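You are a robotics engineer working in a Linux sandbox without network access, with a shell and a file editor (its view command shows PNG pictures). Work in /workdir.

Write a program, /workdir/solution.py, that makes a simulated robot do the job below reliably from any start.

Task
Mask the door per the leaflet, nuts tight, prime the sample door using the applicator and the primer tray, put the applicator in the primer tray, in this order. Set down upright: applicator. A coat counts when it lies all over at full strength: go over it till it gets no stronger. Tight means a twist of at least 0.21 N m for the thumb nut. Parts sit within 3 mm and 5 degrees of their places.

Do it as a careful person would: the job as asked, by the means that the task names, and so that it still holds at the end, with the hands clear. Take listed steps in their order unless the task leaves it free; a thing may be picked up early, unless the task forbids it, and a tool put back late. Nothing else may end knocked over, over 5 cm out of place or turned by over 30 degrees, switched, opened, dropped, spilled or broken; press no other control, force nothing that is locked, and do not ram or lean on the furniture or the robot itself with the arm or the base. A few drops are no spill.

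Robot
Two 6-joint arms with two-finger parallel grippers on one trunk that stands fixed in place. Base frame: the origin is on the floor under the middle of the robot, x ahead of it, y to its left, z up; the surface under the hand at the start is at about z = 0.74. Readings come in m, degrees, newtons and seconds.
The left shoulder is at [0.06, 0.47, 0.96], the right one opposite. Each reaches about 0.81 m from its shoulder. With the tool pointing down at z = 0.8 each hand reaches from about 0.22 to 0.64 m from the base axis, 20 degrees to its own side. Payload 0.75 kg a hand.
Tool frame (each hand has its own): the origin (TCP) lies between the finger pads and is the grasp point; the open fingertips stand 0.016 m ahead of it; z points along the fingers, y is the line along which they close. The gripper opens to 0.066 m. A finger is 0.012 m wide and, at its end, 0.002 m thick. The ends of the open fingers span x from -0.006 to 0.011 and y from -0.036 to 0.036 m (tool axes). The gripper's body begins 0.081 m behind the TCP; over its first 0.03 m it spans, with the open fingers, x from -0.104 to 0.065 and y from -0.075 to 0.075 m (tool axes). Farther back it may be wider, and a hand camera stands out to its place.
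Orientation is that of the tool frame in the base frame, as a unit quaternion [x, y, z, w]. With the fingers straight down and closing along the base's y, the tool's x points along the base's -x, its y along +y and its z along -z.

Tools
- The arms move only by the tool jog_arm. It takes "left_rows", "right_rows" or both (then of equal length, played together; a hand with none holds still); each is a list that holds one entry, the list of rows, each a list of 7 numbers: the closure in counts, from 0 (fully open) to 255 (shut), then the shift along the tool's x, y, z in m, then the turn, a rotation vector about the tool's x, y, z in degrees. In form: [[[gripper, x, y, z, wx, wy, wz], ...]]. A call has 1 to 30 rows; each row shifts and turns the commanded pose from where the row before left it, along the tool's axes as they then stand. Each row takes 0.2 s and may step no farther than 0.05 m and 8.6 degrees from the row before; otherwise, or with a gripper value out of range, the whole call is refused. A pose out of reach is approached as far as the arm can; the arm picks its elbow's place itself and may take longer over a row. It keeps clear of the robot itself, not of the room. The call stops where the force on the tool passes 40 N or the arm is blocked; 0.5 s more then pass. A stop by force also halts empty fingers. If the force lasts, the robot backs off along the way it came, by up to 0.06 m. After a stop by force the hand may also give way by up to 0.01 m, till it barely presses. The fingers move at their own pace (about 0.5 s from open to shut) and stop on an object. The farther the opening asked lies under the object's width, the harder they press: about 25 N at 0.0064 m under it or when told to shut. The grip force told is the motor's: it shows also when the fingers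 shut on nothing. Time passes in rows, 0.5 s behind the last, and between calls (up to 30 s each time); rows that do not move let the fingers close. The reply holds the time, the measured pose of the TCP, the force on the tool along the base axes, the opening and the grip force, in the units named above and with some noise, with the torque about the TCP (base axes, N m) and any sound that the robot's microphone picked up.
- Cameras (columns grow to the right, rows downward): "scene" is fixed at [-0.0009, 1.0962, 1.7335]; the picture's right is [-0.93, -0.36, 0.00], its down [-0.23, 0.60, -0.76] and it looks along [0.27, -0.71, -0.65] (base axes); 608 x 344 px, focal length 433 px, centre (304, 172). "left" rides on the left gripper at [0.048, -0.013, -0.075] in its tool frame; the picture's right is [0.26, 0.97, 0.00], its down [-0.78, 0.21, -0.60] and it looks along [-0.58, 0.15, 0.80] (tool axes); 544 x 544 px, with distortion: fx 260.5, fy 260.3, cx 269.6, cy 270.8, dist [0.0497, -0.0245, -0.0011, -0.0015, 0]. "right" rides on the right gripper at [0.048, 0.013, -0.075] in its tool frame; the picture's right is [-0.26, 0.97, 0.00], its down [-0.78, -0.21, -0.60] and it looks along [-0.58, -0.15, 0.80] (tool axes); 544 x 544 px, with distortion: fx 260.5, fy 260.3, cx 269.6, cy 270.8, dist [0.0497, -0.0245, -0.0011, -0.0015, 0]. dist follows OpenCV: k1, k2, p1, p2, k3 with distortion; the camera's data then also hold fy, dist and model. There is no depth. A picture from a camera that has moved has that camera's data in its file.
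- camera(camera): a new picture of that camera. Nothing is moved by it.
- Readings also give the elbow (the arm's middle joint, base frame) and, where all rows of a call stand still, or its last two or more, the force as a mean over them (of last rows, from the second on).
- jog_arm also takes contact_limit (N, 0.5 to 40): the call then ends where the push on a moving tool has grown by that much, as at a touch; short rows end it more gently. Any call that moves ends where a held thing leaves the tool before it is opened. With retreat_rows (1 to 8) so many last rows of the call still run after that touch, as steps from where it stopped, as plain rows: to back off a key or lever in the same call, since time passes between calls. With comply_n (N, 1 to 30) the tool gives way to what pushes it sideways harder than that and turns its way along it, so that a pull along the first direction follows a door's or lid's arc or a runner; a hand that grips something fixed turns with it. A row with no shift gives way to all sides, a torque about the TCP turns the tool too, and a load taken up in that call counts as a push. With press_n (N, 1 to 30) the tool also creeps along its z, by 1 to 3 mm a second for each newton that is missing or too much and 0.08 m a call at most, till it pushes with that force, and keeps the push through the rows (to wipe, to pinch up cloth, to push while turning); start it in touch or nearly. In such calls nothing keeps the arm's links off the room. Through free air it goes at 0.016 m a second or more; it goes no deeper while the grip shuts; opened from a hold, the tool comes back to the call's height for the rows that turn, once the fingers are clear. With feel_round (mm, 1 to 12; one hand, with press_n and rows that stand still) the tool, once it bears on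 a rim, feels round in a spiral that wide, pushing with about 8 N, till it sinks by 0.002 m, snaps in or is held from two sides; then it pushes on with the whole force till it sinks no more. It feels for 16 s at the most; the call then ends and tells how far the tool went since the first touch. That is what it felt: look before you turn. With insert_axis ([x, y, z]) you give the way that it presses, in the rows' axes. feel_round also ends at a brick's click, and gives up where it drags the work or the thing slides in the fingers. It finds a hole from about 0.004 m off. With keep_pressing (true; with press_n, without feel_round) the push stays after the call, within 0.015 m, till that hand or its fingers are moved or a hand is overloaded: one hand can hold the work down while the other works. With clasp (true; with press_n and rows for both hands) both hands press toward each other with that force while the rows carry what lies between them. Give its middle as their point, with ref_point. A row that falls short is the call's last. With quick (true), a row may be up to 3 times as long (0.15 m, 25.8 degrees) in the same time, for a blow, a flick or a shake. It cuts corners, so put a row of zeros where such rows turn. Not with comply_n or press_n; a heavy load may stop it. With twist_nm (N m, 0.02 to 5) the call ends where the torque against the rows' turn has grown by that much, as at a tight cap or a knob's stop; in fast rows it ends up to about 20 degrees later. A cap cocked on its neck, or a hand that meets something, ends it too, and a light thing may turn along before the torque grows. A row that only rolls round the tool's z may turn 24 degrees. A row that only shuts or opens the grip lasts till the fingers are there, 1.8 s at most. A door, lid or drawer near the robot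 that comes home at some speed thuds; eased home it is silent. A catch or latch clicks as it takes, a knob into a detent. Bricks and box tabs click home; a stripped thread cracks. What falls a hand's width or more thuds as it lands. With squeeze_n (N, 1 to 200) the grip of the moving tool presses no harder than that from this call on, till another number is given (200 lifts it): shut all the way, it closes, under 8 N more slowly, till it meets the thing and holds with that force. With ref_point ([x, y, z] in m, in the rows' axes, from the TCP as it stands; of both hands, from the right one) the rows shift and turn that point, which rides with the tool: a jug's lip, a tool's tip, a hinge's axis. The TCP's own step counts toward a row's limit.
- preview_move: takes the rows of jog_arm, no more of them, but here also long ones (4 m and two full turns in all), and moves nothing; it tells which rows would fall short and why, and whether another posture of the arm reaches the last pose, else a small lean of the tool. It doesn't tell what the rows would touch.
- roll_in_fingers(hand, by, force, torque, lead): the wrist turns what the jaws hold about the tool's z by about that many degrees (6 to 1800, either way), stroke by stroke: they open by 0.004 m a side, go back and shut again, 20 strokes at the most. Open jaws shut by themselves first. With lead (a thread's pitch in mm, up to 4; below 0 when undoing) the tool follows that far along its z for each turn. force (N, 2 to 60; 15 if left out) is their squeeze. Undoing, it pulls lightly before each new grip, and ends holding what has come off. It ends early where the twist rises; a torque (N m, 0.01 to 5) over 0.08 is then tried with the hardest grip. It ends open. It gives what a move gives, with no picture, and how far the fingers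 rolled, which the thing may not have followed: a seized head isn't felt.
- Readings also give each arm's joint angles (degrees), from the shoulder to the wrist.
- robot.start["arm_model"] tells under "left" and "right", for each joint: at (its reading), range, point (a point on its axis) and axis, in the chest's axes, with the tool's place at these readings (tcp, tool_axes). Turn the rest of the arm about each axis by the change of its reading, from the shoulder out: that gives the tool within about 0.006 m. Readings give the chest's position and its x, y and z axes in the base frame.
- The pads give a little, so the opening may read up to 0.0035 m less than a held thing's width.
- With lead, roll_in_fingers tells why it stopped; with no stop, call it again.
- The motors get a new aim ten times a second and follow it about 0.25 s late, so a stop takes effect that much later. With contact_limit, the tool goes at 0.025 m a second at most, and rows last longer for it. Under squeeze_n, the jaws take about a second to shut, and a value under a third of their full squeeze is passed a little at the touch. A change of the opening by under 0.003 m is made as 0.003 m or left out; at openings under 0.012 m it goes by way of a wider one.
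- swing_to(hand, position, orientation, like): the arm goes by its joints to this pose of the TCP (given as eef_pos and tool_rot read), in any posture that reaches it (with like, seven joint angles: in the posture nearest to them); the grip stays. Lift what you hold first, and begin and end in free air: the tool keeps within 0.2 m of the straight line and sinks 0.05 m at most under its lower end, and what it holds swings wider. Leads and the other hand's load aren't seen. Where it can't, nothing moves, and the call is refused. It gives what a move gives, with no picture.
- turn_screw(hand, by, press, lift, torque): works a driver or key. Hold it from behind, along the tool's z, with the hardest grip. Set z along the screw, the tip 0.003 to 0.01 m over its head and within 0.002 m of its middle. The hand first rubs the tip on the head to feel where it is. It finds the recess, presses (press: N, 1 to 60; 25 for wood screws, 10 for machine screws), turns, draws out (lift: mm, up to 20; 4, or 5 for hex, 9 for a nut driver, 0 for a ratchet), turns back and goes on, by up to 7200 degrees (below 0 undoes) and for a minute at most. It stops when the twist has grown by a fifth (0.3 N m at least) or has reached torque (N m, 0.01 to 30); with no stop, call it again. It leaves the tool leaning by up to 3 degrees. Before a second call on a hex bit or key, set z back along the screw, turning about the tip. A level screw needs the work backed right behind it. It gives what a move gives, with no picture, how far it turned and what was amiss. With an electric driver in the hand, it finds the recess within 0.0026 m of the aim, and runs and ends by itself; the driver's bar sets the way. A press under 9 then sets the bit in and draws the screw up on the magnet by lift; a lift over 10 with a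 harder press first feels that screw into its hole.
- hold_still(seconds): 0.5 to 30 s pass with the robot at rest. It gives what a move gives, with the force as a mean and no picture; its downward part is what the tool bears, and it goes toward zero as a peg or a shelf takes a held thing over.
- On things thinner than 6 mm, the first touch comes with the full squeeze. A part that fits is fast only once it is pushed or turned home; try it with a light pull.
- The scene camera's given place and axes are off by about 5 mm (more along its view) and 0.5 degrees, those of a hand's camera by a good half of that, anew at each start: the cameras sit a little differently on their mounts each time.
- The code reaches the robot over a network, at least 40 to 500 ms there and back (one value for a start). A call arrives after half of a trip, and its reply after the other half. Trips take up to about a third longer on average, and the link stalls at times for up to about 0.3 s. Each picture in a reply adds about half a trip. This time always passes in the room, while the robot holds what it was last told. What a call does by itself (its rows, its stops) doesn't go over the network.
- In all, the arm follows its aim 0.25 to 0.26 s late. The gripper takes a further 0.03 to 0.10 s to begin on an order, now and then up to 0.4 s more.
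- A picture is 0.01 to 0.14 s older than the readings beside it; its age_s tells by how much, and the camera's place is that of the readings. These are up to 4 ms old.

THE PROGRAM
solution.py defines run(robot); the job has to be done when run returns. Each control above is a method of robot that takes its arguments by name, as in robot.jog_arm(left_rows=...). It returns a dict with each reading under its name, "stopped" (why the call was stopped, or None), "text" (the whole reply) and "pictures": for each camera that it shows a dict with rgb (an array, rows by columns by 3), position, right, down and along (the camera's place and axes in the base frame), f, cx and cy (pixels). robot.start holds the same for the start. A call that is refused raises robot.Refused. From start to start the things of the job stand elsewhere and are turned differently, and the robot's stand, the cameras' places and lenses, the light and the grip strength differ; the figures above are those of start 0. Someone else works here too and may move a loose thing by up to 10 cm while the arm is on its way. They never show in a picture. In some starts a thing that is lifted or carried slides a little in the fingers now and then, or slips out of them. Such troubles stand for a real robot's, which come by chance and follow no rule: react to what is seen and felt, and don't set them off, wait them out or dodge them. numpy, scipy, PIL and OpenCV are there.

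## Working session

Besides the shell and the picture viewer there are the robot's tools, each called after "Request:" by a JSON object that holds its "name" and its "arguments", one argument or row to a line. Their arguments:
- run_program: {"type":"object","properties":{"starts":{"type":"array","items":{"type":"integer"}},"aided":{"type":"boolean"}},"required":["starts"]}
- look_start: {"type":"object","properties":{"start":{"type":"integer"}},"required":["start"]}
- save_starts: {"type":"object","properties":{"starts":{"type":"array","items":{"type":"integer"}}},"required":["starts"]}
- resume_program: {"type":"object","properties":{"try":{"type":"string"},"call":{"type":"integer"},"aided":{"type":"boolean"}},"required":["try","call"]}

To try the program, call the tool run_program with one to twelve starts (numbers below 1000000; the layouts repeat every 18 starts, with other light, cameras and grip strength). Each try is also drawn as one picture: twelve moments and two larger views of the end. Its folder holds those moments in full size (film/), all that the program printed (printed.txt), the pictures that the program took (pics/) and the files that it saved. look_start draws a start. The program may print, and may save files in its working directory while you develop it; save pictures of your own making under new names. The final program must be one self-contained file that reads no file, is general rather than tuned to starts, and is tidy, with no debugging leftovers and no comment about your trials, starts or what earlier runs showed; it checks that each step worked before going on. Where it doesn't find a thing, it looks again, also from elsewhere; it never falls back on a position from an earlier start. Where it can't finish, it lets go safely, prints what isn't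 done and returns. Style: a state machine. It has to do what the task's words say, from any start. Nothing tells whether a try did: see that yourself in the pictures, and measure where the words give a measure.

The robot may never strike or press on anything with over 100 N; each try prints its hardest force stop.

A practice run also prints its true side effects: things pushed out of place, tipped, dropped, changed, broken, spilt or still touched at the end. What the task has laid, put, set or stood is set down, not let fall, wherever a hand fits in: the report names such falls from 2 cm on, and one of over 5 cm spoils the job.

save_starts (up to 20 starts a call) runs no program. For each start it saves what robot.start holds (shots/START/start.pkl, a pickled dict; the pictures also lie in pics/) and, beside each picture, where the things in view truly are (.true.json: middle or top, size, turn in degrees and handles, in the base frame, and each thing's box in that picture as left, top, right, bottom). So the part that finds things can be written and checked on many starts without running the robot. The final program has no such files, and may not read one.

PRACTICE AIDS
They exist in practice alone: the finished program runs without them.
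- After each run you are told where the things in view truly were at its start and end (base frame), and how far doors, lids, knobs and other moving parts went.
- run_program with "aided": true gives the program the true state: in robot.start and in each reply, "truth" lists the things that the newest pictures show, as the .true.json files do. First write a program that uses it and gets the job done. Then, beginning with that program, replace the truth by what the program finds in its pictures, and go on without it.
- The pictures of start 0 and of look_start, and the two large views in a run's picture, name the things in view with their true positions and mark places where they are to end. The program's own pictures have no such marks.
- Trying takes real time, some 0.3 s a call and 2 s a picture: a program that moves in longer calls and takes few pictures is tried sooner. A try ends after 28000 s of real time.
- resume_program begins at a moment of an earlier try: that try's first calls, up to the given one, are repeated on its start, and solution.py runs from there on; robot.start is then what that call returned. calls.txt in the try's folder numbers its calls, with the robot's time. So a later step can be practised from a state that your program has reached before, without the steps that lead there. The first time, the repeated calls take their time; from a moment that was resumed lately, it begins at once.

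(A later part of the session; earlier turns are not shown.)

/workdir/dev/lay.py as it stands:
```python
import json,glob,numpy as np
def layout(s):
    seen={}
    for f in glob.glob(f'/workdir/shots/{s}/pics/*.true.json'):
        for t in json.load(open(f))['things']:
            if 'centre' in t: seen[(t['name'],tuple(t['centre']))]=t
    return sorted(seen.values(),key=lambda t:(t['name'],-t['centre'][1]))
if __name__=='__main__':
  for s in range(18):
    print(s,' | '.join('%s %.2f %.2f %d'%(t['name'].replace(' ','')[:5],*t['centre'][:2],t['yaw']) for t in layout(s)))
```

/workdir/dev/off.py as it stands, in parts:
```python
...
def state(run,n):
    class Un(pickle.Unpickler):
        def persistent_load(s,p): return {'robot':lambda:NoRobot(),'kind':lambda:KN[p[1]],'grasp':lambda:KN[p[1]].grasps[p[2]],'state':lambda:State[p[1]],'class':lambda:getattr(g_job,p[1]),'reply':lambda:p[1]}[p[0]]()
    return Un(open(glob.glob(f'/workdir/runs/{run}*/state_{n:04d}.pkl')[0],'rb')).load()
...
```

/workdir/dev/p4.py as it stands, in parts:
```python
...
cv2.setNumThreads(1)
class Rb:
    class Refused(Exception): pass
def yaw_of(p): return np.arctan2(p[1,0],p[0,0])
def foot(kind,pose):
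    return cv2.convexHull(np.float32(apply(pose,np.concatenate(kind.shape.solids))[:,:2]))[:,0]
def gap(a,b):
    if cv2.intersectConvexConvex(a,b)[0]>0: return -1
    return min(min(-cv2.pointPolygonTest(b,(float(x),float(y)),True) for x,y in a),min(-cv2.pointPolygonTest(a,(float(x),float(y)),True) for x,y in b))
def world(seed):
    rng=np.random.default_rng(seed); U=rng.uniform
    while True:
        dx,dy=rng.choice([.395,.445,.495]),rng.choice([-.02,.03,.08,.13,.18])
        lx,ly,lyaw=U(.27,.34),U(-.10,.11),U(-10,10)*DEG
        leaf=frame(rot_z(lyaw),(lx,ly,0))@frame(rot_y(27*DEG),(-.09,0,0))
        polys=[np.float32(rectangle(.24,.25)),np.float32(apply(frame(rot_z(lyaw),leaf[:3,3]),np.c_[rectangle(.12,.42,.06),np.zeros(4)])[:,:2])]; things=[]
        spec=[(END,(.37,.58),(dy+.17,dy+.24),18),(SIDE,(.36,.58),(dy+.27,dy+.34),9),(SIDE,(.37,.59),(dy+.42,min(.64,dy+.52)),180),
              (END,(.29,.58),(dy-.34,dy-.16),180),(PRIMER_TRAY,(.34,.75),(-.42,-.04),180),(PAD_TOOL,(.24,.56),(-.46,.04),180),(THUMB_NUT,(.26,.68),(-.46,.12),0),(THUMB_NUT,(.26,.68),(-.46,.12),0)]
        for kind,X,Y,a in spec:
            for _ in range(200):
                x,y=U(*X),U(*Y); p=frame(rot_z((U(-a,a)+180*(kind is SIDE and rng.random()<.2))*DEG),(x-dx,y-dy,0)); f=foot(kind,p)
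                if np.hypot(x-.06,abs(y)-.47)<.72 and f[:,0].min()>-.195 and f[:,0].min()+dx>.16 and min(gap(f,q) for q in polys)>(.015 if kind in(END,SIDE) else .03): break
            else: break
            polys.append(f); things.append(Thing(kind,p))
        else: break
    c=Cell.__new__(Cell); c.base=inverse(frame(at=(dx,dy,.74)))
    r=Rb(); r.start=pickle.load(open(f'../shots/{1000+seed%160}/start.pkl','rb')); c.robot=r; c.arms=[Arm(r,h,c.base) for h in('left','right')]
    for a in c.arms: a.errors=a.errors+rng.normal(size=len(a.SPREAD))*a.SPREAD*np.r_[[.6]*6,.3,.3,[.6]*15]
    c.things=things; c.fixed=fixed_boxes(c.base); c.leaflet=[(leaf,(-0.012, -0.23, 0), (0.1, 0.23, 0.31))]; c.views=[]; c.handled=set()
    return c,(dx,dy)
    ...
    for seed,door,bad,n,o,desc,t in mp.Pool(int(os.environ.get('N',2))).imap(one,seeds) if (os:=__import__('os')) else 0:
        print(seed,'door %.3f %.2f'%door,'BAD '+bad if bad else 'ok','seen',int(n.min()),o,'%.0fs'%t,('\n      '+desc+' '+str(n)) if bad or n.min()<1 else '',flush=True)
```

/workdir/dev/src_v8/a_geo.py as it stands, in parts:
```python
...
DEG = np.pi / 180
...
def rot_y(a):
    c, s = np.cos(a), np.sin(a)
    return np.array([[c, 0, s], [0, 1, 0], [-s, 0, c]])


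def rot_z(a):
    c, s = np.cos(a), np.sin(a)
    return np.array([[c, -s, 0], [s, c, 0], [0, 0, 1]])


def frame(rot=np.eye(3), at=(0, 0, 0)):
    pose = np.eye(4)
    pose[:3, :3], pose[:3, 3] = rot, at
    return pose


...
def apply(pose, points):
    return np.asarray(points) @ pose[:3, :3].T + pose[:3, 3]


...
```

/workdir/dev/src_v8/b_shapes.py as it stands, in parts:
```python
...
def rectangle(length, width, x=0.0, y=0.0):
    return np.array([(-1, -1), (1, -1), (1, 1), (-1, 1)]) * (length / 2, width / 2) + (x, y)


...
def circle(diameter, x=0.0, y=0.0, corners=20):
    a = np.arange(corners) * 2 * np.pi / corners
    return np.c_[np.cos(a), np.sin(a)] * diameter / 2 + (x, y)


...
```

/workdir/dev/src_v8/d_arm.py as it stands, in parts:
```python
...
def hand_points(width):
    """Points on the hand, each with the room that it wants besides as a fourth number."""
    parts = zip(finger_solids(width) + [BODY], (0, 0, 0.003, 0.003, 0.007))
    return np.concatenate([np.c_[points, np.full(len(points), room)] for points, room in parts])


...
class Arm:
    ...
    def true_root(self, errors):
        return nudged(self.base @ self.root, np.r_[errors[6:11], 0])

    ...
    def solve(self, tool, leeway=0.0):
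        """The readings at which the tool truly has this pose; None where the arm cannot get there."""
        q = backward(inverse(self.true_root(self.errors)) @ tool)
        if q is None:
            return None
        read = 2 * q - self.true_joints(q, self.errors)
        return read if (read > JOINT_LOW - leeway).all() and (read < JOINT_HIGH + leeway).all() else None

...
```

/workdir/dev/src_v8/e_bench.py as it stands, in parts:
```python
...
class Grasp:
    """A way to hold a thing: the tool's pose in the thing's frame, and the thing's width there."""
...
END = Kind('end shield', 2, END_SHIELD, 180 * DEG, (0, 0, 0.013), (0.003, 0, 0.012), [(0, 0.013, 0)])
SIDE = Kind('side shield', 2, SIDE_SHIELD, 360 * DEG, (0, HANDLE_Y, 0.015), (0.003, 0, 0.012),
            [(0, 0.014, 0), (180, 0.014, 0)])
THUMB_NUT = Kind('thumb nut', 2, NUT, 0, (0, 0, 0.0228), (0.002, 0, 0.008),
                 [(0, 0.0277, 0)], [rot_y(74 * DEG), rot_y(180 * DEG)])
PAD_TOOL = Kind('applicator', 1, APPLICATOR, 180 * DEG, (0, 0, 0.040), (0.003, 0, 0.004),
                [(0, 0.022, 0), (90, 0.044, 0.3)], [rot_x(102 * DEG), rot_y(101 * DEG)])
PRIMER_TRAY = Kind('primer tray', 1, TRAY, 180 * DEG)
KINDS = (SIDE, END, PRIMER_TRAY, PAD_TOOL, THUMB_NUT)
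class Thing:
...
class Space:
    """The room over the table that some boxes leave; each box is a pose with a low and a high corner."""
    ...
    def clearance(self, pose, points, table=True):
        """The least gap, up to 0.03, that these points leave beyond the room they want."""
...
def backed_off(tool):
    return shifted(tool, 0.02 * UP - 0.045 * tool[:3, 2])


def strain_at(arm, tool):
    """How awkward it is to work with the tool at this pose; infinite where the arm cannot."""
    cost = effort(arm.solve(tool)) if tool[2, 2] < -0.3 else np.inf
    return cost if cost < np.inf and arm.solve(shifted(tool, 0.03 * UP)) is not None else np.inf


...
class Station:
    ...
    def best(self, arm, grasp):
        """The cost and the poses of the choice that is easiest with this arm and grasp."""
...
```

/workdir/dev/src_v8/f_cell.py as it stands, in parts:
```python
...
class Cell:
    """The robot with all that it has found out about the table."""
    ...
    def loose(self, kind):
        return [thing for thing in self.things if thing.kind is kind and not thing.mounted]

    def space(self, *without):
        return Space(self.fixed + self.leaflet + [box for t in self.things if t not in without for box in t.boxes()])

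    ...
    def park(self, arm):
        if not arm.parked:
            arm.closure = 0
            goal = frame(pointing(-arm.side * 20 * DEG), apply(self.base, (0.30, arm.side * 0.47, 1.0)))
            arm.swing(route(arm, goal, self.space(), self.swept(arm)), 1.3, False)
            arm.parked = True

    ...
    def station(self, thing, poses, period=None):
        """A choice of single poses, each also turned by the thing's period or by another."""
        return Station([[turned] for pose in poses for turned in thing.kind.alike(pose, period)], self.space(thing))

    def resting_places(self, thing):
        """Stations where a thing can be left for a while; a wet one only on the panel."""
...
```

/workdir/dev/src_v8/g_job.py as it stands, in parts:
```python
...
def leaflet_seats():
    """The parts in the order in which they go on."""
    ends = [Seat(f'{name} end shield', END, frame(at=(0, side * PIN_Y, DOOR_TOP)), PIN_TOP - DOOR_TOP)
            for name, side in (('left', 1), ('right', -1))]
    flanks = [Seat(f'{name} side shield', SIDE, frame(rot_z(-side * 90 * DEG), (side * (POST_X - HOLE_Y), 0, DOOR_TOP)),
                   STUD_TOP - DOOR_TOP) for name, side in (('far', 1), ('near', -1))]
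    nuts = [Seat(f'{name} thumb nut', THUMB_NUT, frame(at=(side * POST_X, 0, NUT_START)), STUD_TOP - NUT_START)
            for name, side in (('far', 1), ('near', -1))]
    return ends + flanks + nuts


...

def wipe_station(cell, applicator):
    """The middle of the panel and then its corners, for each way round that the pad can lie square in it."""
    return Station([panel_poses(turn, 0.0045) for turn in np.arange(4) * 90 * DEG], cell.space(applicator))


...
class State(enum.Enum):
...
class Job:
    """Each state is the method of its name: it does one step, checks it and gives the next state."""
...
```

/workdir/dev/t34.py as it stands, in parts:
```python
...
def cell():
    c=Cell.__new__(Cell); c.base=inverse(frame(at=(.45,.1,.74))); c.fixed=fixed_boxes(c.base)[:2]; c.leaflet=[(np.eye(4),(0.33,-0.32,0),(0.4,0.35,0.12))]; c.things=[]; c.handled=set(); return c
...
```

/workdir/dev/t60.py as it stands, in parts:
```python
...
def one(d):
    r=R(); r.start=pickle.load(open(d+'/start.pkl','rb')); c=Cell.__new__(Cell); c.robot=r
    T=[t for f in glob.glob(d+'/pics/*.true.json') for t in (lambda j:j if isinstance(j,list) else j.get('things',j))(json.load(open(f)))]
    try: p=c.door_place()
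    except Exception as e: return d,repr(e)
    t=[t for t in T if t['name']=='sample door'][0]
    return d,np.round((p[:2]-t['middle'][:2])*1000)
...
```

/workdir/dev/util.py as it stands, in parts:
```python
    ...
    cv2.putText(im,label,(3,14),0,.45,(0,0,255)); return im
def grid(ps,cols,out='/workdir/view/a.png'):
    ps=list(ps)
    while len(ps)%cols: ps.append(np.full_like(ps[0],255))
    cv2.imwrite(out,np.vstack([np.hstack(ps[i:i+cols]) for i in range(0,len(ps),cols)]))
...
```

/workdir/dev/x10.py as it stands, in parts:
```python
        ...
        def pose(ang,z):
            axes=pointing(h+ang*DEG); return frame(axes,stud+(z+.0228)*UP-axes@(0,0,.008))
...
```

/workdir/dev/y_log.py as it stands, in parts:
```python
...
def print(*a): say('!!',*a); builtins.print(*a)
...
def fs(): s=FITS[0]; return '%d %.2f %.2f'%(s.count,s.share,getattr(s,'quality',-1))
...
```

```bash
cd /workdir/dev && cat > p5.py <<'E'
from util import *
from g_job import *
from lay import layout
im=np.full((760,1500,3),255,np.uint8)
P=lambda x,y:(int(750-y*1000),int(460-x*1000))
col={'end shield':(255,0,0),'side shield':(0,140,255),'thumb nut':(0,0,0),'applicator':(0,160,0),'primer tray':(130,130,130),'leaflet':(200,0,200)}
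KN={k.name:k for k in KINDS}
cv2.rectangle(im,P(.12,.125),P(-.12,-.125),(0,0,0),2)
for s in range(18):
    L=layout(s)+[t for t in layout(1008+s) if t['name']=='leaflet']; d=[t for t in L if t['name']=='sample door'][0]['centre']
    txt=[]
    for t in L:
        x,y=np.array(t['centre'][:2])-d[:2]
        if t['name'] in KN:
            k=KN[t['name']]; p=frame(rot_z((t['yaw']+(90 if k is END else 0))*DEG),(x,y,0)); f=cv2.convexHull(np.float32(apply(p,np.concatenate(k.shape.solids))[:,:2]))[:,0]
            cv2.polylines(im,[np.int32([P(*q) for q in f])],True,col[t['name']],1,cv2.LINE_AA); cv2.putText(im,str(s),P(x,y),0,.4,col[t['name']])
            c=np.array(t['centre'][:2]); r=[np.linalg.norm(c-(.06,e*.47)) for e in(1,-1)]; txt.append('%s %.2f%s'%(t['name'][0],min(r),'LR'[np.argmin(r)]))
        elif t['name']=='leaflet': cv2.circle(im,P(x,y),4,col['leaflet'],-1)
    print(s,'door %.3f %.2f'%tuple(d[:2]),'L %.2f R %.2f'%tuple(np.linalg.norm(np.array(d[:2])-(.06,e*.47)) for e in(1,-1)),*txt)
cv2.imwrite('/workdir/view/a.png',im)
E
python p5.py
```

```text
0 door 0.495 -0.02 L 0.66 R 0.63 a 0.50R e 0.57L e 0.56R p 0.35R s 0.39L s 0.47L t 0.47R t 0.55R
1 door 0.445 0.18 L 0.48 R 0.76 a 0.33R e 0.50L e 0.48R p 0.61R s 0.42L s 0.41L t 0.39R t 0.46R
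2 door 0.395 0.13 L 0.48 R 0.69 a 0.37R e 0.40L e 0.50R p 0.51R s 0.36L s 0.33L t 0.68R t 0.37R
3 door 0.495 0.08 L 0.58 R 0.70 a 0.45R e 0.54L e 0.56R p 0.71R s 0.42L s 0.48L t 0.49R t 0.38R
4 door 0.445 0.13 L 0.51 R 0.71 a 0.40R e 0.37L e 0.58R p 0.47R s 0.41L s 0.52L t 0.44L t 0.50R
5 door 0.445 0.18 L 0.48 R 0.76 a 0.52L e 0.40L e 0.58R p 0.40R s 0.51L s 0.40L t 0.50R t 0.33R
6 door 0.445 -0.02 L 0.62 R 0.59 a 0.32R e 0.47L e 0.50R p 0.70R s 0.40L s 0.39L t 0.49R t 0.39R
7 door 0.445 0.08 L 0.55 R 0.67 a 0.48R e 0.47L e 0.53R p 0.52R s 0.44L s 0.44L t 0.32R t 0.35R
8 door 0.495 0.03 L 0.62 R 0.66 a 0.44R e 0.57L e 0.51R p 0.60R s 0.46L s 0.41L t 0.45R t 0.35R
9 door 0.445 0.08 L 0.55 R 0.67 a 0.48R e 0.45L e 0.32R p 0.50R s 0.40L s 0.50L t 0.40R t 0.43R
10 door 0.445 0.08 L 0.55 R 0.67 a 0.34R e 0.37L e 0.50R p 0.51R s 0.40L s 0.41L t 0.48R t 0.59R
11 door 0.495 0.03 L 0.62 R 0.66 a 0.35R e 0.50L e 0.50R p 0.46R s 0.53L s 0.51L t 0.58R t 0.55R
12 door 0.445 0.13 L 0.51 R 0.71 a 0.39R e 0.43L e 0.54R p 0.40R s 0.46L s 0.42L t 0.48L t 0.52R
13 door 0.445 0.08 L 0.55 R 0.67 a 0.51R e 0.42L e 0.50R p 0.36R s 0.35L s 0.37L t 0.54R t 0.26R
14 door 0.445 0.13 L 0.51 R 0.71 a 0.40R e 0.39L e 0.56R p 0.60R s 0.44L s 0.37L t 0.45R t 0.43R
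15 door 0.395 0.08 L 0.51 R 0.64 a 0.27R e 0.39L e 0.45R p 0.55R s 0.40L s 0.32L t 0.40R t 0.33R
16 door 0.395 0.03 L 0.55 R 0.60 a 0.36R e 0.41L e 0.48R p 0.48R s 0.33L s 0.40L t 0.38R t 0.30R
17 door 0.495 0.08 L 0.58 R 0.70 a 0.38R e 0.49L e 0.56R p 0.61R s 0.42L s 0.42L t 0.49L
```

View /workdir/view/a.png

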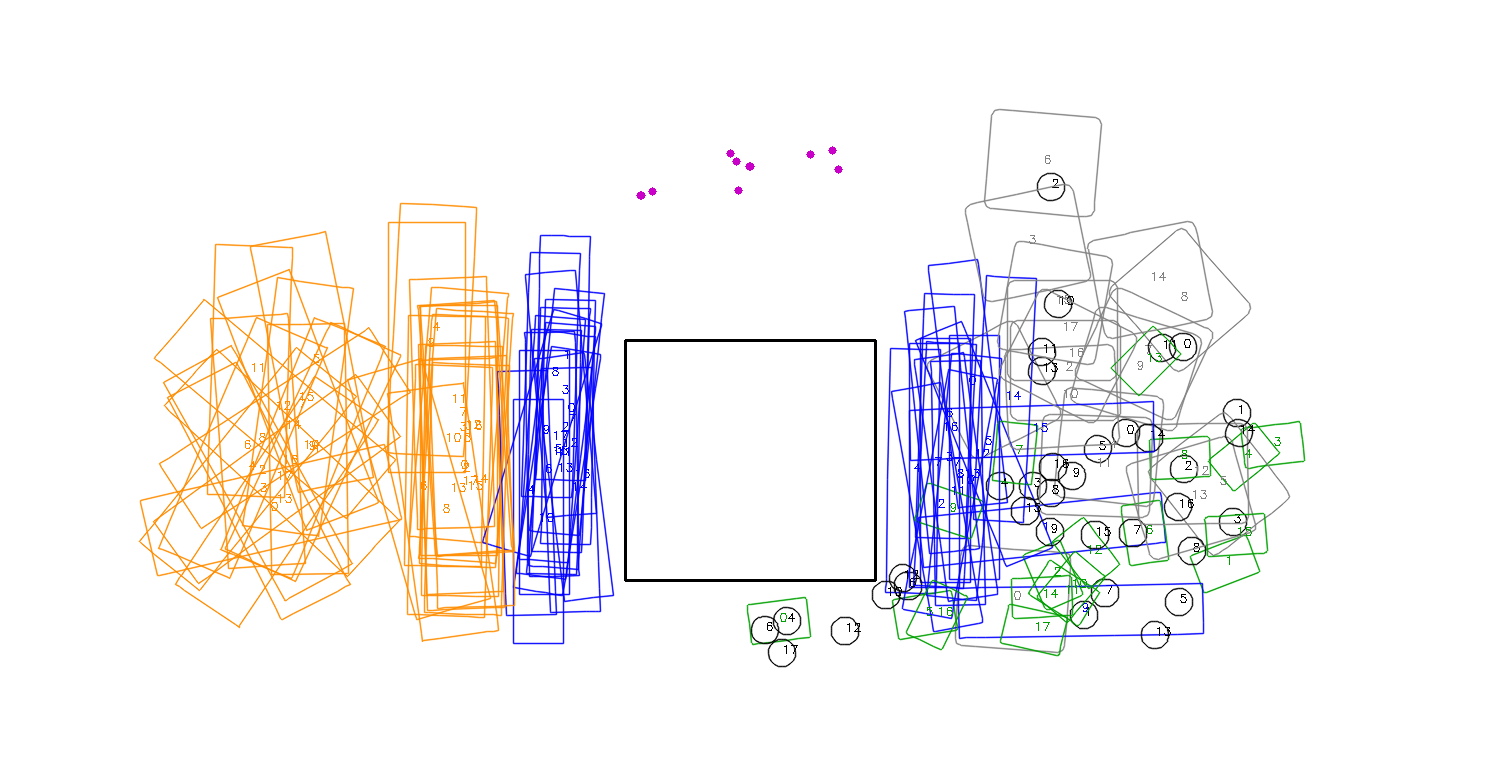

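```bash
cd /workdir/dev && cat > p6.py <<'E'
from p4 import *
from lay import layout
KN={k.name:k for k in KINDS}
import collections
G=collections.defaultdict(list)
for s in range(18):
    L=layout(s); d=[t for t in L if t['name']=='sample door'][0]['centre']; F=[('jig',np.float32(rectangle(.24,.25)))]
    for t in L:
        if t['name'] in KN:
            k=KN[t['name']]; x,y=np.array(t['centre'][:2])-d[:2]; F.append((k.name[0],foot(k,frame(rot_z((t['yaw']+(90 if k is END else 0))*DEG),(x,y,0)))))
    for (a,f),(b,g) in itertools.combinations(F,2): G[tuple(sorted((a,b)))].append(gap(f,g))
for k,v in G.items(): print(k,np.round(np.sort(v)[:5]*1000))
E
python p6.py
```

```text
('a', 'jig') [ 18.  27.  40.  51. 117.]
('e', 'jig') [11. 13. 16. 24. 25.]
('jig', 'p') [ 52.  84. 117. 122. 124.]
('jig', 's') [111. 111. 113. 113. 115.]
('jig', 't') [ 5. 14. 20. 27. 36.]
('a', 'e') [26. 28. 33. 49. 49.]
('a', 'p') [42. 46. 51. 63. 63.]
('a', 's') [244. 356. 398. 401. 452.]
('a', 't') [42. 56. 59. 60. 79.]
('e', 'e') [304. 315. 319. 323. 325.]
('e', 'p') [24. 31. 38. 39. 39.]
('e', 's') [15. 16. 17. 23. 26.]
('e', 't') [28. 32. 35. 36. 38.]
('p', 's') [417. 453. 477. 488. 496.]
('p', 't') [29. 41. 42. 42. 44.]
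('s', 's') [20. 21. 23. 23. 31.]
('s', 't') [262. 267. 329. 349. 378.]
('t', 't') [33. 39. 46. 51. 63.]
```

```bash
cd /workdir/dev && python - <<'E'
s=open('p4.py').read()
a=s.index("        dx,dy=rng.choice"); b=s.index("    c=Cell.__new__")
s=s[:a]+'''        lx,ly,lyaw=U(.26,.34),U(-.10,.12),U(-10,10)*DEG
        leaf=frame(rot_z(lyaw),(lx,ly,0))@frame(rot_y(27*DEG),(-.09,0,0))
        polys=[np.float32(rectangle(.24,.25)),np.float32(apply(frame(rot_z(lyaw),leaf[:3,3]),np.c_[rectangle(.12,.42,.06),np.zeros(4)])[:,:2])]; things=[]
        spec=[(END,(-.07,.11),(.17,.23),18),(SIDE,(-.06,.14),(.27,.33),9),(SIDE,(-.06,.11),(.43,.51),180),
              (END,(-.17,.09),(-.34,-.16),180),(PRIMER_TRAY,(-.15,.30),(-.49,-.23),180),(PAD_TOOL,(-.18,.14),(-.53,.02),180),(THUMB_NUT,(-.2,.28),(-.51,.02),0),(THUMB_NUT,(-.2,.28),(-.51,.02),0)]
        for kind,X,Y,a in spec:
            for _ in range(200):
                x,y=U(*X),U(*Y); p=frame(rot_z((U(-a,a)+180*(kind is SIDE and rng.random()<.2))*DEG),(x,y,0)); f=foot(kind,p)
                if f[:,0].min()>-.208 and not (x>.1 and y>-.24) and gap(f,polys[0])>.008 and min(gap(f,q) for q in polys[1:])>(.014 if kind in(END,SIDE) else .024): break
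            else: break
            polys.append(f); things.append(Thing(kind,p))
        else:
            far=lambda p,d:min(np.linalg.norm(p+d-(.06,e*.47)) for e in(1,-1))
            ok=[d for d in itertools.product([.395,.445,.495],[-.02,.03,.08,.13,.18]) if np.hypot(d[0]-.06,d[1]+.47)<.77 and all(.25<far(t.pose[:2,3],d)<(.72 if t.kind in(THUMB_NUT,PRIMER_TRAY) else .60) for t in things)]
            if ok: dx,dy=ok[rng.integers(len(ok))]; break
'''+s[b:]
open('p4.py','w').write(s)
E
(python p4.py 0 120 > /tmp/p4_a.txt 2>&1 &) ; sleep 570; grep -c . /tmp/p4_a.txt; grep -A1 BAD /tmp/p4_a.txt | cut -c1-250
```

```text
86
0 door 0.495 -0.02 BAD MOUNT: the side shield cannot be brought to its place @ fetch < mount < one seen 1 e:L21 e:R14 1s 
      e(0.43 0.20 14) s(0.58 0.31 -6) s(0.59 0.49 -174) e(0.45 -0.32 108) p(0.76 -0.44 14) a(0.55 -0.21 -169) t(0.64 -0.52 0) t(0.40 -0.46 0) [3. 4. 2. 1. 1. 5. 2. 1.]
--
19 door 0.495 -0.02 BAD MOUNT: the side shield cannot be brought to its place @ fetch < mount < one seen 2 e:L14 e:R-14 1s 
      e(0.44 0.17 7) s(0.56 0.31 171) s(0.51 0.49 -47) e(0.47 -0.34 -119) p(0.71 -0.37 64) a(0.33 -0.27 -145) t(0.33 -0.09 0) t(0.64 -0.30 0) [3. 3. 2. 2. 2. 3. 3. 2.]
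--
30 door 0.445 0.08 BAD MOUNT: there is no free way for the right arm @ route < travel < hover < thread_on seen 1 e:L0 e:R-14 s:L14 s:L-7 t:L28 t:R35 5s 
      e(0.48 0.30 13) s(0.44 0.39 7) s(0.47 0.57 39) e(0.43 -0.24 167) p(0.49 -0.38 144) a(0.30 -0.37 174) t(0.42 -0.09 0) t(0.70 -0.21 0) [3. 2. 2. 3. 2. 1. 5. 3.]
--
45 door 0.445 0.13 BAD MOUNT: the thumb nut cannot be brought to its place @ fetch < mount < one seen 1 e:L0 e:R-28 s:L7 s:L0 7s 
      e(0.50 0.34 12) s(0.53 0.43 8) s(0.52 0.63 -133) e(0.37 -0.18 -141) p(0.61 -0.18 8) a(0.42 -0.29 -135) t(0.72 -0.19 0) t(0.35 -0.37 0) [3. 2. 2. 4. 4. 2. 2. 1.]
--
53 door 0.495 -0.02 BAD MOUNT: the side shield cannot be brought to its place @ fetch < mount < one seen 1 e:L14 e:R7 1s 
      e(0.53 0.19 -11) s(0.59 0.30 -176) s(0.59 0.49 126) e(0.56 -0.27 173) p(0.68 -0.50 117) a(0.34 -0.51 143) t(0.50 -0.48 0) t(0.44 -0.46 0) [5. 3. 2. 2. 2. 1. 2. 2.]
--
63 door 0.495 -0.02 BAD MOUNT: the side shield cannot be brought to its place @ fetch < mount < one seen 1 e:L14 e:R14 1s 
      e(0.52 0.16 -11) s(0.51 0.27 -1) s(0.49 0.44 -177) e(0.53 -0.29 -42) p(0.74 -0.47 5) a(0.40 -0.54 173) t(0.70 -0.27 0) t(0.57 -0.18 0) [4. 4. 2. 2. 3. 1. 3. 6.]
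```

```bash
cd /workdir/dev && cat > p7.py <<'E'
from p4 import *
def upto(seed,n):
    c,door=world(seed); j=Job(c.robot); j.cell=c; j.state=State.MOUNT
    for a in c.arms: c.park(a)
    for _ in range(n): j.state=getattr(j,j.state.name.lower())()
    return c,j
def opts(c,kind,st):
    return ' '.join('%s%d/%d:%.1f'%(a.name[0],round(g.lean/DEG),round(g.heading/DEG),st.best(a,g)[0]) for a in c.arms for g in sorted(kind.grasps,key=lambda g:(g.heading,g.lean)) if st.best(a,g)[0]<np.inf)
if __name__=='__main__':
  for seed in map(int,sys.argv[2:]):
    c,j=upto(seed,int(sys.argv[1])); seat=next(s for s in j.seats if s.empty); print('=====',seed)
    for part in c.loose(seat.kind):
        print(part.pose[:3,3],yaw_of(part.pose)/DEG); print('  here',opts(c,part.kind,c.station(part,[part.pose])))
        for s in j.seats:
            if s.empty and s.kind is part.kind: print('  ',s.name,opts(c,part.kind,c.station(part,[s.pose])))
        R=c.resting_places(part); print('  places',len(R))
        if len(R)<8:
          for r in R: p=r.choices[0][0]; print('    ',p[:3,3],round(yaw_of(p)/DEG),opts(c,part.kind,r))
E
python p7.py 2 0 19 63 | cut -c1-330; grep -A1 BAD /tmp/p4_a.txt | tail -n +18 | cut -c1-250
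```

```text
===== 0
[0.082 0.326 0.   ] -6.931212600943707
  here l-7/0:2.1 l0/0:0.8 l7/0:0.4 l14/0:0.4 l21/0:0.5 l28/0:1.3 l49/0:2.0 l-28/180:1.6 l-21/180:1.1 l-14/180:1.5 l-7/180:2.4 l0/180:3.4
   far side shield 
   near side shield l-42/0:0.6 l-35/0:0.6 l-28/0:0.7 l-21/0:0.9 l-14/0:1.8 l14/180:2.1 l21/180:1.0 l28/180:0.7 l35/180:0.6 l42/180:0.6 r0/0:4.4 r7/0:1.0 r14/0:0.6 r21/0:0.4 r28/0:0.4 r35/0:0.4 r42/0:0.4 r-42/180:0.4 r-35/180:0.4 r-28/180:0.4 r-21/180:0.4 r-14/180:0.6 r-7/180:1.0 r0/180:2.8
  places 36
[0.098 0.507 0.   ] -174.70573021246705
  here l-7/180:1.0 l0/180:0.5 l7/180:0.3 l14/180:0.4 l21/180:0.7 l28/180:3.0
   far side shield 
   near side shield l-42/0:0.6 l-35/0:0.6 l-28/0:0.7 l-21/0:0.9 l-14/0:1.8 l14/180:2.1 l21/180:1.0 l28/180:0.7 l35/180:0.6 l42/180:0.6 r0/0:4.4 r7/0:1.0 r14/0:0.6 r21/0:0.4 r28/0:0.4 r35/0:0.4 r42/0:0.4 r-42/180:0.4 r-35/180:0.4 r-28/180:0.4 r-21/180:0.4 r-14/180:0.6 r-7/180:1.0 r0/180:2.8
  places 24
===== 19
[0.069 0.325 0.   ] 171.86322279655582
  here l-28/0:3.1 l-21/0:2.4 l-14/180:1.2 l-7/180:0.5 l0/180:0.3 l7/180:0.2 l14/180:0.3 l21/180:0.6 l28/180:2.3
   far side shield 
   near side shield l-42/0:0.5 l-35/0:0.5 l-28/0:0.5 l-21/0:0.6 l-14/0:0.9 l-7/0:2.4 l7/180:3.7 l14/180:0.9 l21/180:0.6 l28/180:0.5 l35/180:0.4 l42/180:0.5 r7/0:0.9 r14/0:0.5 r21/0:0.4 r28/0:0.4 r35/0:0.4 r42/0:0.4 r-42/180:0.4 r-35/180:0.4 r-28/180:0.4 r-21/180:0.4 r-14/180:0.5 r-7/180:0.9 r0/180:2.7
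  places 36
[0.019 0.506 0.   ] -47.38407797647926
  here l-42/0:1.1 l-35/0:0.5 l-28/0:0.3 l-21/0:0.2 l-14/0:0.2 l-7/0:0.2 l0/0:0.2 l7/0:0.2 l14/0:0.3 l21/0:0.4 l28/0:0.4 l35/0:0.4 l42/0:0.4 l49/0:0.5 l56/0:1.3 l-42/180:0.4 l-35/180:0.4 l-28/180:0.4 l-21/180:0.4 l-14/180:0.3 l-7/180:0.3 l0/180:0.2 l7/180:0.3 l14/180:0.4 l21/180:0.5 l28/180:0.6 l35/180:0.8 l42/180:1.1 l49/180:1.9
   far side shield 
   near side shield l-42/0:0.5 l-35/0:0.5 l-28/0:0.5 l-21/0:0.6 l-14/0:0.9 l-7/0:2.4 l7/180:3.7 l14/180:0.9 l21/180:0.6 l28/180:0.5 l35/180:0.4 l42/180:0.5 r7/0:0.9 r14/0:0.5 r21/0:0.4 r28/0:0.4 r35/0:0.4 r42/0:0.4 r-42/180:0.4 r-35/180:0.4 r-28/180:0.4 r-21/180:0.4 r-14/180:0.5 r-7/180:0.9 r0/180:2.7
  places 24
===== 63
[0.014 0.287 0.   ] -1.5527505828796269
  here l-28/0:2.9 l-21/0:0.9 l-14/0:0.5 l-7/0:0.3 l0/0:0.2 l7/0:0.2 l14/0:0.3 l21/0:0.6 l28/0:1.2 l35/0:1.5 l42/0:0.9 l49/0:1.0 l56/0:2.6 l-42/180:0.9 l-35/180:1.5 l-28/180:1.3 l-21/180:0.7 l-14/180:0.5 l-7/180:0.6 l0/180:0.8 l7/180:1.1 l14/180:1.5 l21/180:2.0 l28/180:3.4
   far side shield 
   near side shield l-42/0:0.5 l-35/0:0.4 l-28/0:0.4 l-21/0:0.5 l-14/0:0.7 l-7/0:1.4 l7/180:1.7 l14/180:0.7 l21/180:0.5 l28/180:0.4 l35/180:0.4 l42/180:0.5 r0/0:2.4 r7/0:0.9 r14/0:0.5 r21/0:0.4 r28/0:0.4 r35/0:0.4 r42/0:0.5 r-42/180:0.4 r-35/180:0.4 r-28/180:0.4 r-21/180:0.4 r-14/180:0.5 r-7/180:0.8 r0/180:1.9
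  places 54
[-0.003  0.456  0.   ] -177.67820120223496
  here l-42/180:2.4 l-35/180:0.9 l-28/180:0.5 l-21/180:0.3 l-14/180:0.2 l-7/180:0.2 l0/180:0.2 l7/180:0.3 l14/180:0.8
   far side shield 
   near side shield l-42/0:0.5 l-35/0:0.4 l-28/0:0.4 l-21/0:0.5 l-14/0:0.7 l-7/0:1.4 l7/180:1.7 l14/180:0.7 l21/180:0.5 l28/180:0.4 l35/180:0.4 l42/180:0.5 r0/0:2.4 r7/0:0.9 r14/0:0.5 r21/0:0.4 r28/0:0.4 r35/0:0.4 r42/0:0.5 r-42/180:0.4 r-35/180:0.4 r-28/180:0.4 r-21/180:0.4 r-14/180:0.5 r-7/180:0.8 r0/180:1.9
  places 38
```

```bash
cd /workdir/dev && cat > p8.py <<'E'
from util import *
from g_job import *
import re,io
from lay import layout
KN={k.name:k for k in KINDS}
def load(path):
    class Un(pickle.Unpickler):
        def persistent_load(s,p): return {'robot':lambda:None,'kind':lambda:KN[p[1]],'grasp':lambda:KN[p[1]].grasps[p[2]],'state':lambda:State[p[1]],'class':lambda:globals()[p[1]],'reply':lambda:p[1]}[p[0]]()
    return Un(open(path,'rb')).load()
if __name__=='__main__':
  from p7 import opts
  E=[]
  for run in sorted(glob.glob('../runs/03[2479]_*')+glob.glob('../runs/042_*')+glob.glob('../runs/051_*')):
    s=int(run.split('start')[1]); fs=sorted(glob.glob(run+'/state_*'))
    if not fs: continue
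    j=load(fs[0]); c=j.cell; d=[t for t in layout(s%18) if t['name']=='sample door'][0]['centre']
    for a in c.arms:
        e=a.errors.copy(); e[6:9]=a.true_root(a.errors)[:3,3]+(d[0],d[1],.74)-a.root[:3,3]; E.append(e)
    if s%18 in(0,11,8):
        for f in fs:
            j=load(f)
            if not j.seats[1].empty: break
        c=j.cell; part=c.loose(SIDE)[0]; print(s,d[:2],opts(c,SIDE,c.station(part,[j.seats[2].pose])), 'leaf x %.3f'%c.leaflet[0][0][0,3])
  E=np.array(E); k=np.r_[[1/DEG]*6,[1000]*3,[1/DEG]*2,[1000]*3,[1/DEG]*9]
  print('mean',E.mean(0)*k); print('std',E.std(0)*k); pickle.dump(E,open('errs.pkl','wb'))
E
python p8.py; grep -c . /tmp/p4_a.txt; grep BAD /tmp/p4_a.txt | cut -c1-250
```

```text
101 [0.495, 0.03] l42/0:2.6 l-42/180:2.4 l-35/180:3.7 leaf x 0.234
90 [0.495, -0.02] r-42/0:2.8 r42/180:3.0 leaf x 0.261
98 [0.495, 0.03] l42/0:2.4 l-42/180:2.3 l-35/180:3.4 leaf x 0.240
108 [0.495, -0.02] r-42/0:2.6 r42/180:2.8 leaf x 0.261
116 [0.495, 0.03] l42/0:2.4 l-42/180:2.2 l-35/180:3.3 leaf x 0.240
119 [0.495, 0.03] l42/0:2.7 l-42/180:2.5 leaf x 0.234
126 [0.495, -0.02] r-42/0:2.8 r42/180:3.0 leaf x 0.261
134 [0.495, 0.03] l42/0:2.4 l-42/180:2.3 l-35/180:3.3 leaf x 0.240
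137 [0.495, 0.03] l42/0:2.5 l-42/180:2.3 l-35/180:3.5 leaf x 0.234
144 [0.495, -0.02] r-42/0:2.7 r42/180:2.9 leaf x 0.258
mean [ 0.063 -0.173  0.091 -0.349 -0.228  0.056 -1.036  0.817  2.038 -0.127  0.298 -0.026  0.098 -0.004 -0.062 -0.039 -0.    -0.    -0.006 -0.061 -0.132 -0.056  0.   ]
std [0.647 0.265 0.205 2.045 1.362 2.038 4.683 1.819 1.231 0.267 0.247 2.497 1.871 3.009 0.186 0.159 0.019 0.    0.011 0.039 0.051 0.034 0.   ]
92
0 door 0.495 -0.02 BAD MOUNT: the side shield cannot be brought to its place @ fetch < mount < one seen 1 e:L21 e:R14 1s 
19 door 0.495 -0.02 BAD MOUNT: the side shield cannot be brought to its place @ fetch < mount < one seen 2 e:L14 e:R-14 1s 
30 door 0.445 0.08 BAD MOUNT: there is no free way for the right arm @ route < travel < hover < thread_on seen 1 e:L0 e:R-14 s:L14 s:L-7 t:L28 t:R35 5s 
45 door 0.445 0.13 BAD MOUNT: the thumb nut cannot be brought to its place @ fetch < mount < one seen 1 e:L0 e:R-28 s:L7 s:L0 7s 
53 door 0.495 -0.02 BAD MOUNT: the side shield cannot be brought to its place @ fetch < mount < one seen 1 e:L14 e:R7 1s 
63 door 0.495 -0.02 BAD MOUNT: the side shield cannot be brought to its place @ fetch < mount < one seen 1 e:L14 e:R14 1s 
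```

```bash
cd /workdir/dev && pkill -f p4.py; python - <<'E'
s=open('p4.py').read()
s=s.replace("for a in c.arms: a.errors=a.errors+rng.normal(size=len(a.SPREAD))*a.SPREAD*np.r_[[.6]*6,.3,.3,[.6]*15]","k=rng.integers(len(ERR)//2)\n    for a,e in zip(c.arms,ERR[2*k:]): a.errors=e.copy()")
s=s.replace("class Rb:","ERR=pickle.load(open('errs.pkl','rb'))\nclass Rb:",1)
open('p4.py','w').write(s)
E
python p4.py - 0 19 30 45 53 63 | cut -c1-250; python p7.py 4 45 30| cut -c1-400
```

```text
0 door 0.495 -0.02 ok seen 1 e:L-14 e:R7 s:L21 s:R-42 s:L21 t:R-42 t:R14 turnr49 turnl210 a:R42 13s 
19 door 0.495 -0.02 BAD MOUNT: the side shield cannot be brought to its place @ fetch < mount < one seen 1 e:L14 e:R-14 2s 
      e(0.44 0.17 7) s(0.56 0.31 171) s(0.51 0.49 -47) e(0.47 -0.34 -119) p(0.71 -0.37 64) a(0.33 -0.27 -145) t(0.33 -0.09 0) t(0.64 -0.30 0) [3. 3. 2. 2. 1. 3. 3. 3.]
30 door 0.445 0.08 BAD MOUNT: there is no free way for the right arm @ route < travel < hover < thread_on seen 1 e:L0 e:R-14 s:L14 s:L-7 t:L28 t:R42 7s 
      e(0.48 0.30 13) s(0.44 0.39 7) s(0.47 0.57 39) e(0.43 -0.24 167) p(0.49 -0.38 144) a(0.30 -0.37 174) t(0.42 -0.09 0) t(0.70 -0.21 0) [4. 3. 2. 3. 2. 1. 5. 3.]
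45 door 0.445 0.13 ok seen 1 e:L0 e:R-28 s:L7 s:L0 t:R49 t:L21 t:R-35 turnl150 turnl210 a:R-42 a:L14 a:R-42 21s 
53 door 0.495 -0.02 BAD MOUNT: the side shield cannot be brought to its place @ fetch < mount < one seen 1 e:L14 e:R7 2s 
      e(0.53 0.19 -11) s(0.59 0.30 -176) s(0.59 0.49 126) e(0.56 -0.27 173) p(0.68 -0.50 117) a(0.34 -0.51 143) t(0.50 -0.48 0) t(0.44 -0.46 0) [5. 3. 2. 2. 2. 1. 2. 2.]
63 door 0.495 -0.02 ok seen 1 e:L14 e:R14 s:L-42 s:R-42 s:L14 t:R42 t:R35 turnr50 turnl210 a:R42 13s 
===== 45
[ 0.276 -0.32   0.   ] 0.0
  here r49/0:5.8
   far thumb nut l-49/0:0.4 l-42/0:0.3 l-35/0:0.3 l-28/0:0.3 l-21/0:0.4 l-14/0:0.7 l-7/0:1.5 l7/0:1.3 l14/0:0.5 l21/0:0.3 l28/0:0.3 l35/0:0.3 l42/0:0.4 l49/0:0.4 l56/0:0.4 l63/0:0.4
   near thumb nut l-63/0:1.6 l-56/0:0.8 l-49/0:0.4 l-42/0:0.2 l-35/0:0.1 l-28/0:0.1 l-21/0:0.1 l-14/0:0.1 l-7/0:0.1 l0/0:0.1 l7/0:0.1 l14/0:0.1 l21/0:0.1 l28/0:0.1 l35/0:0.1 l42/0:0.1 l49/0:0.2 l56/0:0.3 l63/0:0.6 r-63/0:4.2 r-49/0:0.9 r-42/0:0.7 r-35/0:0.7 r-28/0:1.1 r-21/0:2.7 r21/0:1.8 r28/0:0.7 r35/0:0.6 r42/0:0.7 r49/0:0.7 r56/0:0.8 r63/0:0.8
  places 26
[-0.099 -0.503  0.   ] 0.0
  here r-42/0:0.1 r-35/0:0.1 r-28/0:0.1 r-21/0:0.1 r-14/0:0.1 r-7/0:0.2 r0/0:0.4 r7/0:0.3 r14/0:0.3 r21/0:0.3 r28/0:0.3 r35/0:0.4 r42/0:0.6 r49/0:0.9 r56/0:1.2
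   far thumb nut l-49/0:0.4 l-42/0:0.3 l-35/0:0.3 l-28/0:0.3 l-21/0:0.4 l-14/0:0.7 l-7/0:1.5 l7/0:1.3 l14/0:0.5 l21/0:0.3 l28/0:0.3 l35/0:0.3 l42/0:0.4 l49/0:0.4 l56/0:0.4 l63/0:0.4
   near thumb nut l-63/0:1.6 l-56/0:0.8 l-49/0:0.4 l-42/0:0.2 l-35/0:0.1 l-28/0:0.1 l-21/0:0.1 l-14/0:0.1 l-7/0:0.1 l0/0:0.1 l7/0:0.1 l14/0:0.1 l21/0:0.1 l28/0:0.1 l35/0:0.1 l42/0:0.1 l49/0:0.2 l56/0:0.3 l63/0:0.6 r-63/0:4.2 r-49/0:0.9 r-42/0:0.7 r-35/0:0.7 r-28/0:1.1 r-21/0:2.7 r21/0:1.8 r28/0:0.7 r35/0:0.6 r42/0:0.7 r49/0:0.7 r56/0:0.8 r63/0:0.8
  places 26
===== 30
[-0.025 -0.174  0.   ] 0.0
  here l-35/0:3.4 l-28/0:2.8 l28/0:2.1 l35/0:3.8 r-42/0:0.3 r-35/0:0.3 r-28/0:0.3 r-21/0:0.3 r-14/0:0.3 r-7/0:0.3 r0/0:0.3 r7/0:0.2 r14/0:0.2 r21/0:0.3 r28/0:0.3 r35/0:0.3 r42/0:0.3 r49/0:0.3 r56/0:0.4
   far thumb nut l-49/0:0.5 l-42/0:0.4 l-35/0:0.5 l-28/0:0.6 l-21/0:0.9 l-14/0:2.1 l14/0:1.4 l21/0:0.6 l28/0:0.4 l35/0:0.5 l42/0:0.4 l49/0:0.4 l56/0:0.4 l63/0:0.5 r49/0:3.3 r56/0:4.3
   near thumb nut l-56/0:3.0 l-49/0:0.5 l-42/0:0.2 l-35/0:0.1 l-28/0:0.1 l-21/0:0.1 l-14/0:0.1 l-7/0:0.1 l0/0:0.1 l7/0:0.1 l14/0:0.1 l21/0:0.1 l28/0:0.1 l35/0:0.1 l42/0:0.2 l49/0:0.2 l56/0:0.2 l63/0:0.6 r-49/0:0.7 r-42/0:0.4 r-35/0:0.4 r-28/0:0.4 r-21/0:0.6 r-14/0:0.9 r-7/0:2.4 r7/0:2.3 r14/0:0.6 r21/0:0.4 r28/0:0.4 r35/0:0.4 r42/0:0.4 r49/0:0.4 r56/0:0.5 r63/0:0.8
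  places 26
[ 0.253 -0.293  0.   ] 0.0
  here r-42/0:1.8 r-35/0:2.1 r35/0:2.1 r42/0:1.7 r49/0:2.3 r56/0:2.4
   far thumb nut l-49/0:0.5 l-42/0:0.4 l-35/0:0.5 l-28/0:0.6 l-21/0:0.9 l-14/0:2.1 l14/0:1.4 l21/0:0.6 l28/0:0.4 l35/0:0.5 l42/0:0.4 l49/0:0.4 l56/0:0.4 l63/0:0.5 r49/0:3.3 r56/0:4.3
   near thumb nut l-56/0:3.0 l-49/0:0.5 l-42/0:0.2 l-35/0:0.1 l-28/0:0.1 l-21/0:0.1 l-14/0:0.1 l-7/0:0.1 l0/0:0.1 l7/0:0.1 l14/0:0.1 l21/0:0.1 l28/0:0.1 l35/0:0.1 l42/0:0.2 l49/0:0.2 l56/0:0.2 l63/0:0.6 r-49/0:0.7 r-42/0:0.4 r-35/0:0.4 r-28/0:0.4 r-21/0:0.6 r-14/0:0.9 r-7/0:2.4 r7/0:2.3 r14/0:0.6 r21/0:0.4 r28/0:0.4 r35/0:0.4 r42/0:0.4 r49/0:0.4 r56/0:0.5 r63/0:0.8
  places 24
```

```bash
cd /workdir/dev && cat > p9.py <<'E'
from p7 import *
from p8 import load
from lay import layout
seen={}
for run in sorted(glob.glob('../runs/03[479]_*')+glob.glob('../runs/042_*')):
    s=int(run.split('start')[1]); fs=sorted(glob.glob(run+'/state_*'))
    if fs and s%18 not in seen:
        l=load(fs[0]).cell.leaflet[0][0]; d=[t for t in layout(s%18) if t['name']=='sample door'][0]['centre']
        seen[s%18]=(d[:2],np.round(l[:2,3],3),round(np.arctan2(-l[0,1],l[1,1])/DEG),[(np.round(np.subtract(t['centre'][:2],d[:2]),3),t['yaw']) for t in layout(1008+s%18) if t['name']=='leaflet'])
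for k in sorted(seen): print(k,*seen[k])
for seed in (19,53):
    c,j=upto(seed,2); part=c.loose(SIDE)[0]; sp=c.space(part); print(seed,c.leaflet[0][0][:3,3])
    for a in c.arms:
        for h in (0,180):
            for lean in (-56,-49,-42,42,49,56):
                g=Grasp(SIDE,h*DEG,lean*DEG,.014,0); t=j.seats[2].pose@g.tool
                if strain_at(a,t)<np.inf or a.solve(t) is not None:
                    hand=hand_points(g.opening); cl=[(round(Space([b]).clearance(x,hand,False)*1000,1),k,n) for k,b in enumerate(sp.boxes) for n,x in enumerate((t,backed_off(t)))]
                    print('  ',a.name,h,lean,'strain %.1f'%strain_at(a,t),a.solve(t)/DEG,min(cl),len(c.fixed))
E
python p9.py
```

```text
0 [0.495, -0.02] [ 0.261 -0.024] -8 []
1 [0.445, 0.18] [ 0.222 -0.078] 0 []
2 [0.395, 0.13] [ 0.204 -0.009] -4 [(array([0.294, 0.001]), -95.0)]
3 [0.495, 0.08] [0.243 0.027] 6 []
4 [0.445, 0.13] [ 0.222 -0.087] -4 []
5 [0.445, 0.18] [0.219 0.006] 10 [(array([0.307, 0.02 ]), -80.0)]
6 [0.445, -0.02] [0.18  0.096] 8 [(array([0.265, 0.11 ]), -81.0)]
7 [0.445, 0.08] [ 0.264 -0.087] 8 []
8 [0.495, 0.03] [ 0.24  -0.084] 10 []
9 [0.445, 0.08] [ 0.219 -0.072] 6 [(array([ 0.306, -0.06 ]), -85.0)]
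10 [0.445, 0.08] [0.18  0.099] 0 [(array([0.269, 0.098]), -91.0)]
11 [0.495, 0.03] [ 0.234 -0.069] -2 []
12 [0.445, 0.13] [ 0.204 -0.096] 4 [(array([ 0.291, -0.088]), -86.0)]
13 [0.445, 0.08] [0.183 0.003] 8 [(array([0.27 , 0.012]), -81.0)]
14 [0.445, 0.13] [ 0.27  -0.087] -6 []
15 [0.395, 0.08] [ 0.252 -0.09 ] 0 []
16 [0.395, 0.03] [0.21  0.021] -6 [(array([0.299, 0.014]), -96.0)]
17 [0.495, 0.08] [ 0.159 -0.033] 0 []
19 [0.204 0.111 0.   ]
   right 0 -56 strain 2.6 [28.154 64.799 51.664 68.611 52.277 80.384] (np.float64(-7.2), 20, 0) 15
   right 0 -49 strain 2.4 [29.495 64.223 48.478 57.453 52.44  90.583] (np.float64(-0.4), 20, 0) 15
   right 0 -42 strain 2.8 [ 31.006  64.82   43.403  46.229  54.923 101.009] (np.float64(8.0), 1, 0) 15
   right 180 42 strain 3.0 [ 31.376  65.167  41.883  45.612  55.521 -77.696] (np.float64(7.7), 21, 0) 15
   right 180 49 strain 2.4 [ 29.832  64.246  47.489  56.85   52.735 -88.2  ] (np.float64(-0.9), 21, 0) 15
   right 180 56 strain 2.5 [ 28.448  64.574  51.071  68.091  52.361 -98.542] (np.float64(-1.0), 21, 0) 15
53 [0.171 0.063 0.   ]
   right 0 -56 strain 2.3 [28.755 64.113 53.251 67.22  50.394 82.273] (np.float64(-7.2), 20, 0) 15
   right 0 -49 strain 2.1 [30.109 63.54  50.066 55.956 50.539 92.602] (np.float64(-0.4), 20, 0) 15
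   right 0 -42 strain 2.4 [ 31.631  64.119  45.042  44.641  53.011 103.127] (np.float64(8.0), 1, 0) 15
   right 180 42 strain 2.6 [ 32.003  64.456  43.546  44.018  53.603 -75.583] (np.float64(7.7), 21, 0) 15
   right 180 49 strain 2.1 [ 30.449  63.561  49.083  55.342  50.833 -86.177] (np.float64(-0.9), 21, 0) 15
   right 180 56 strain 2.2 [ 29.052  63.89   52.656  66.688  50.478 -96.644] (np.float64(-1.0), 21, 0) 15
```

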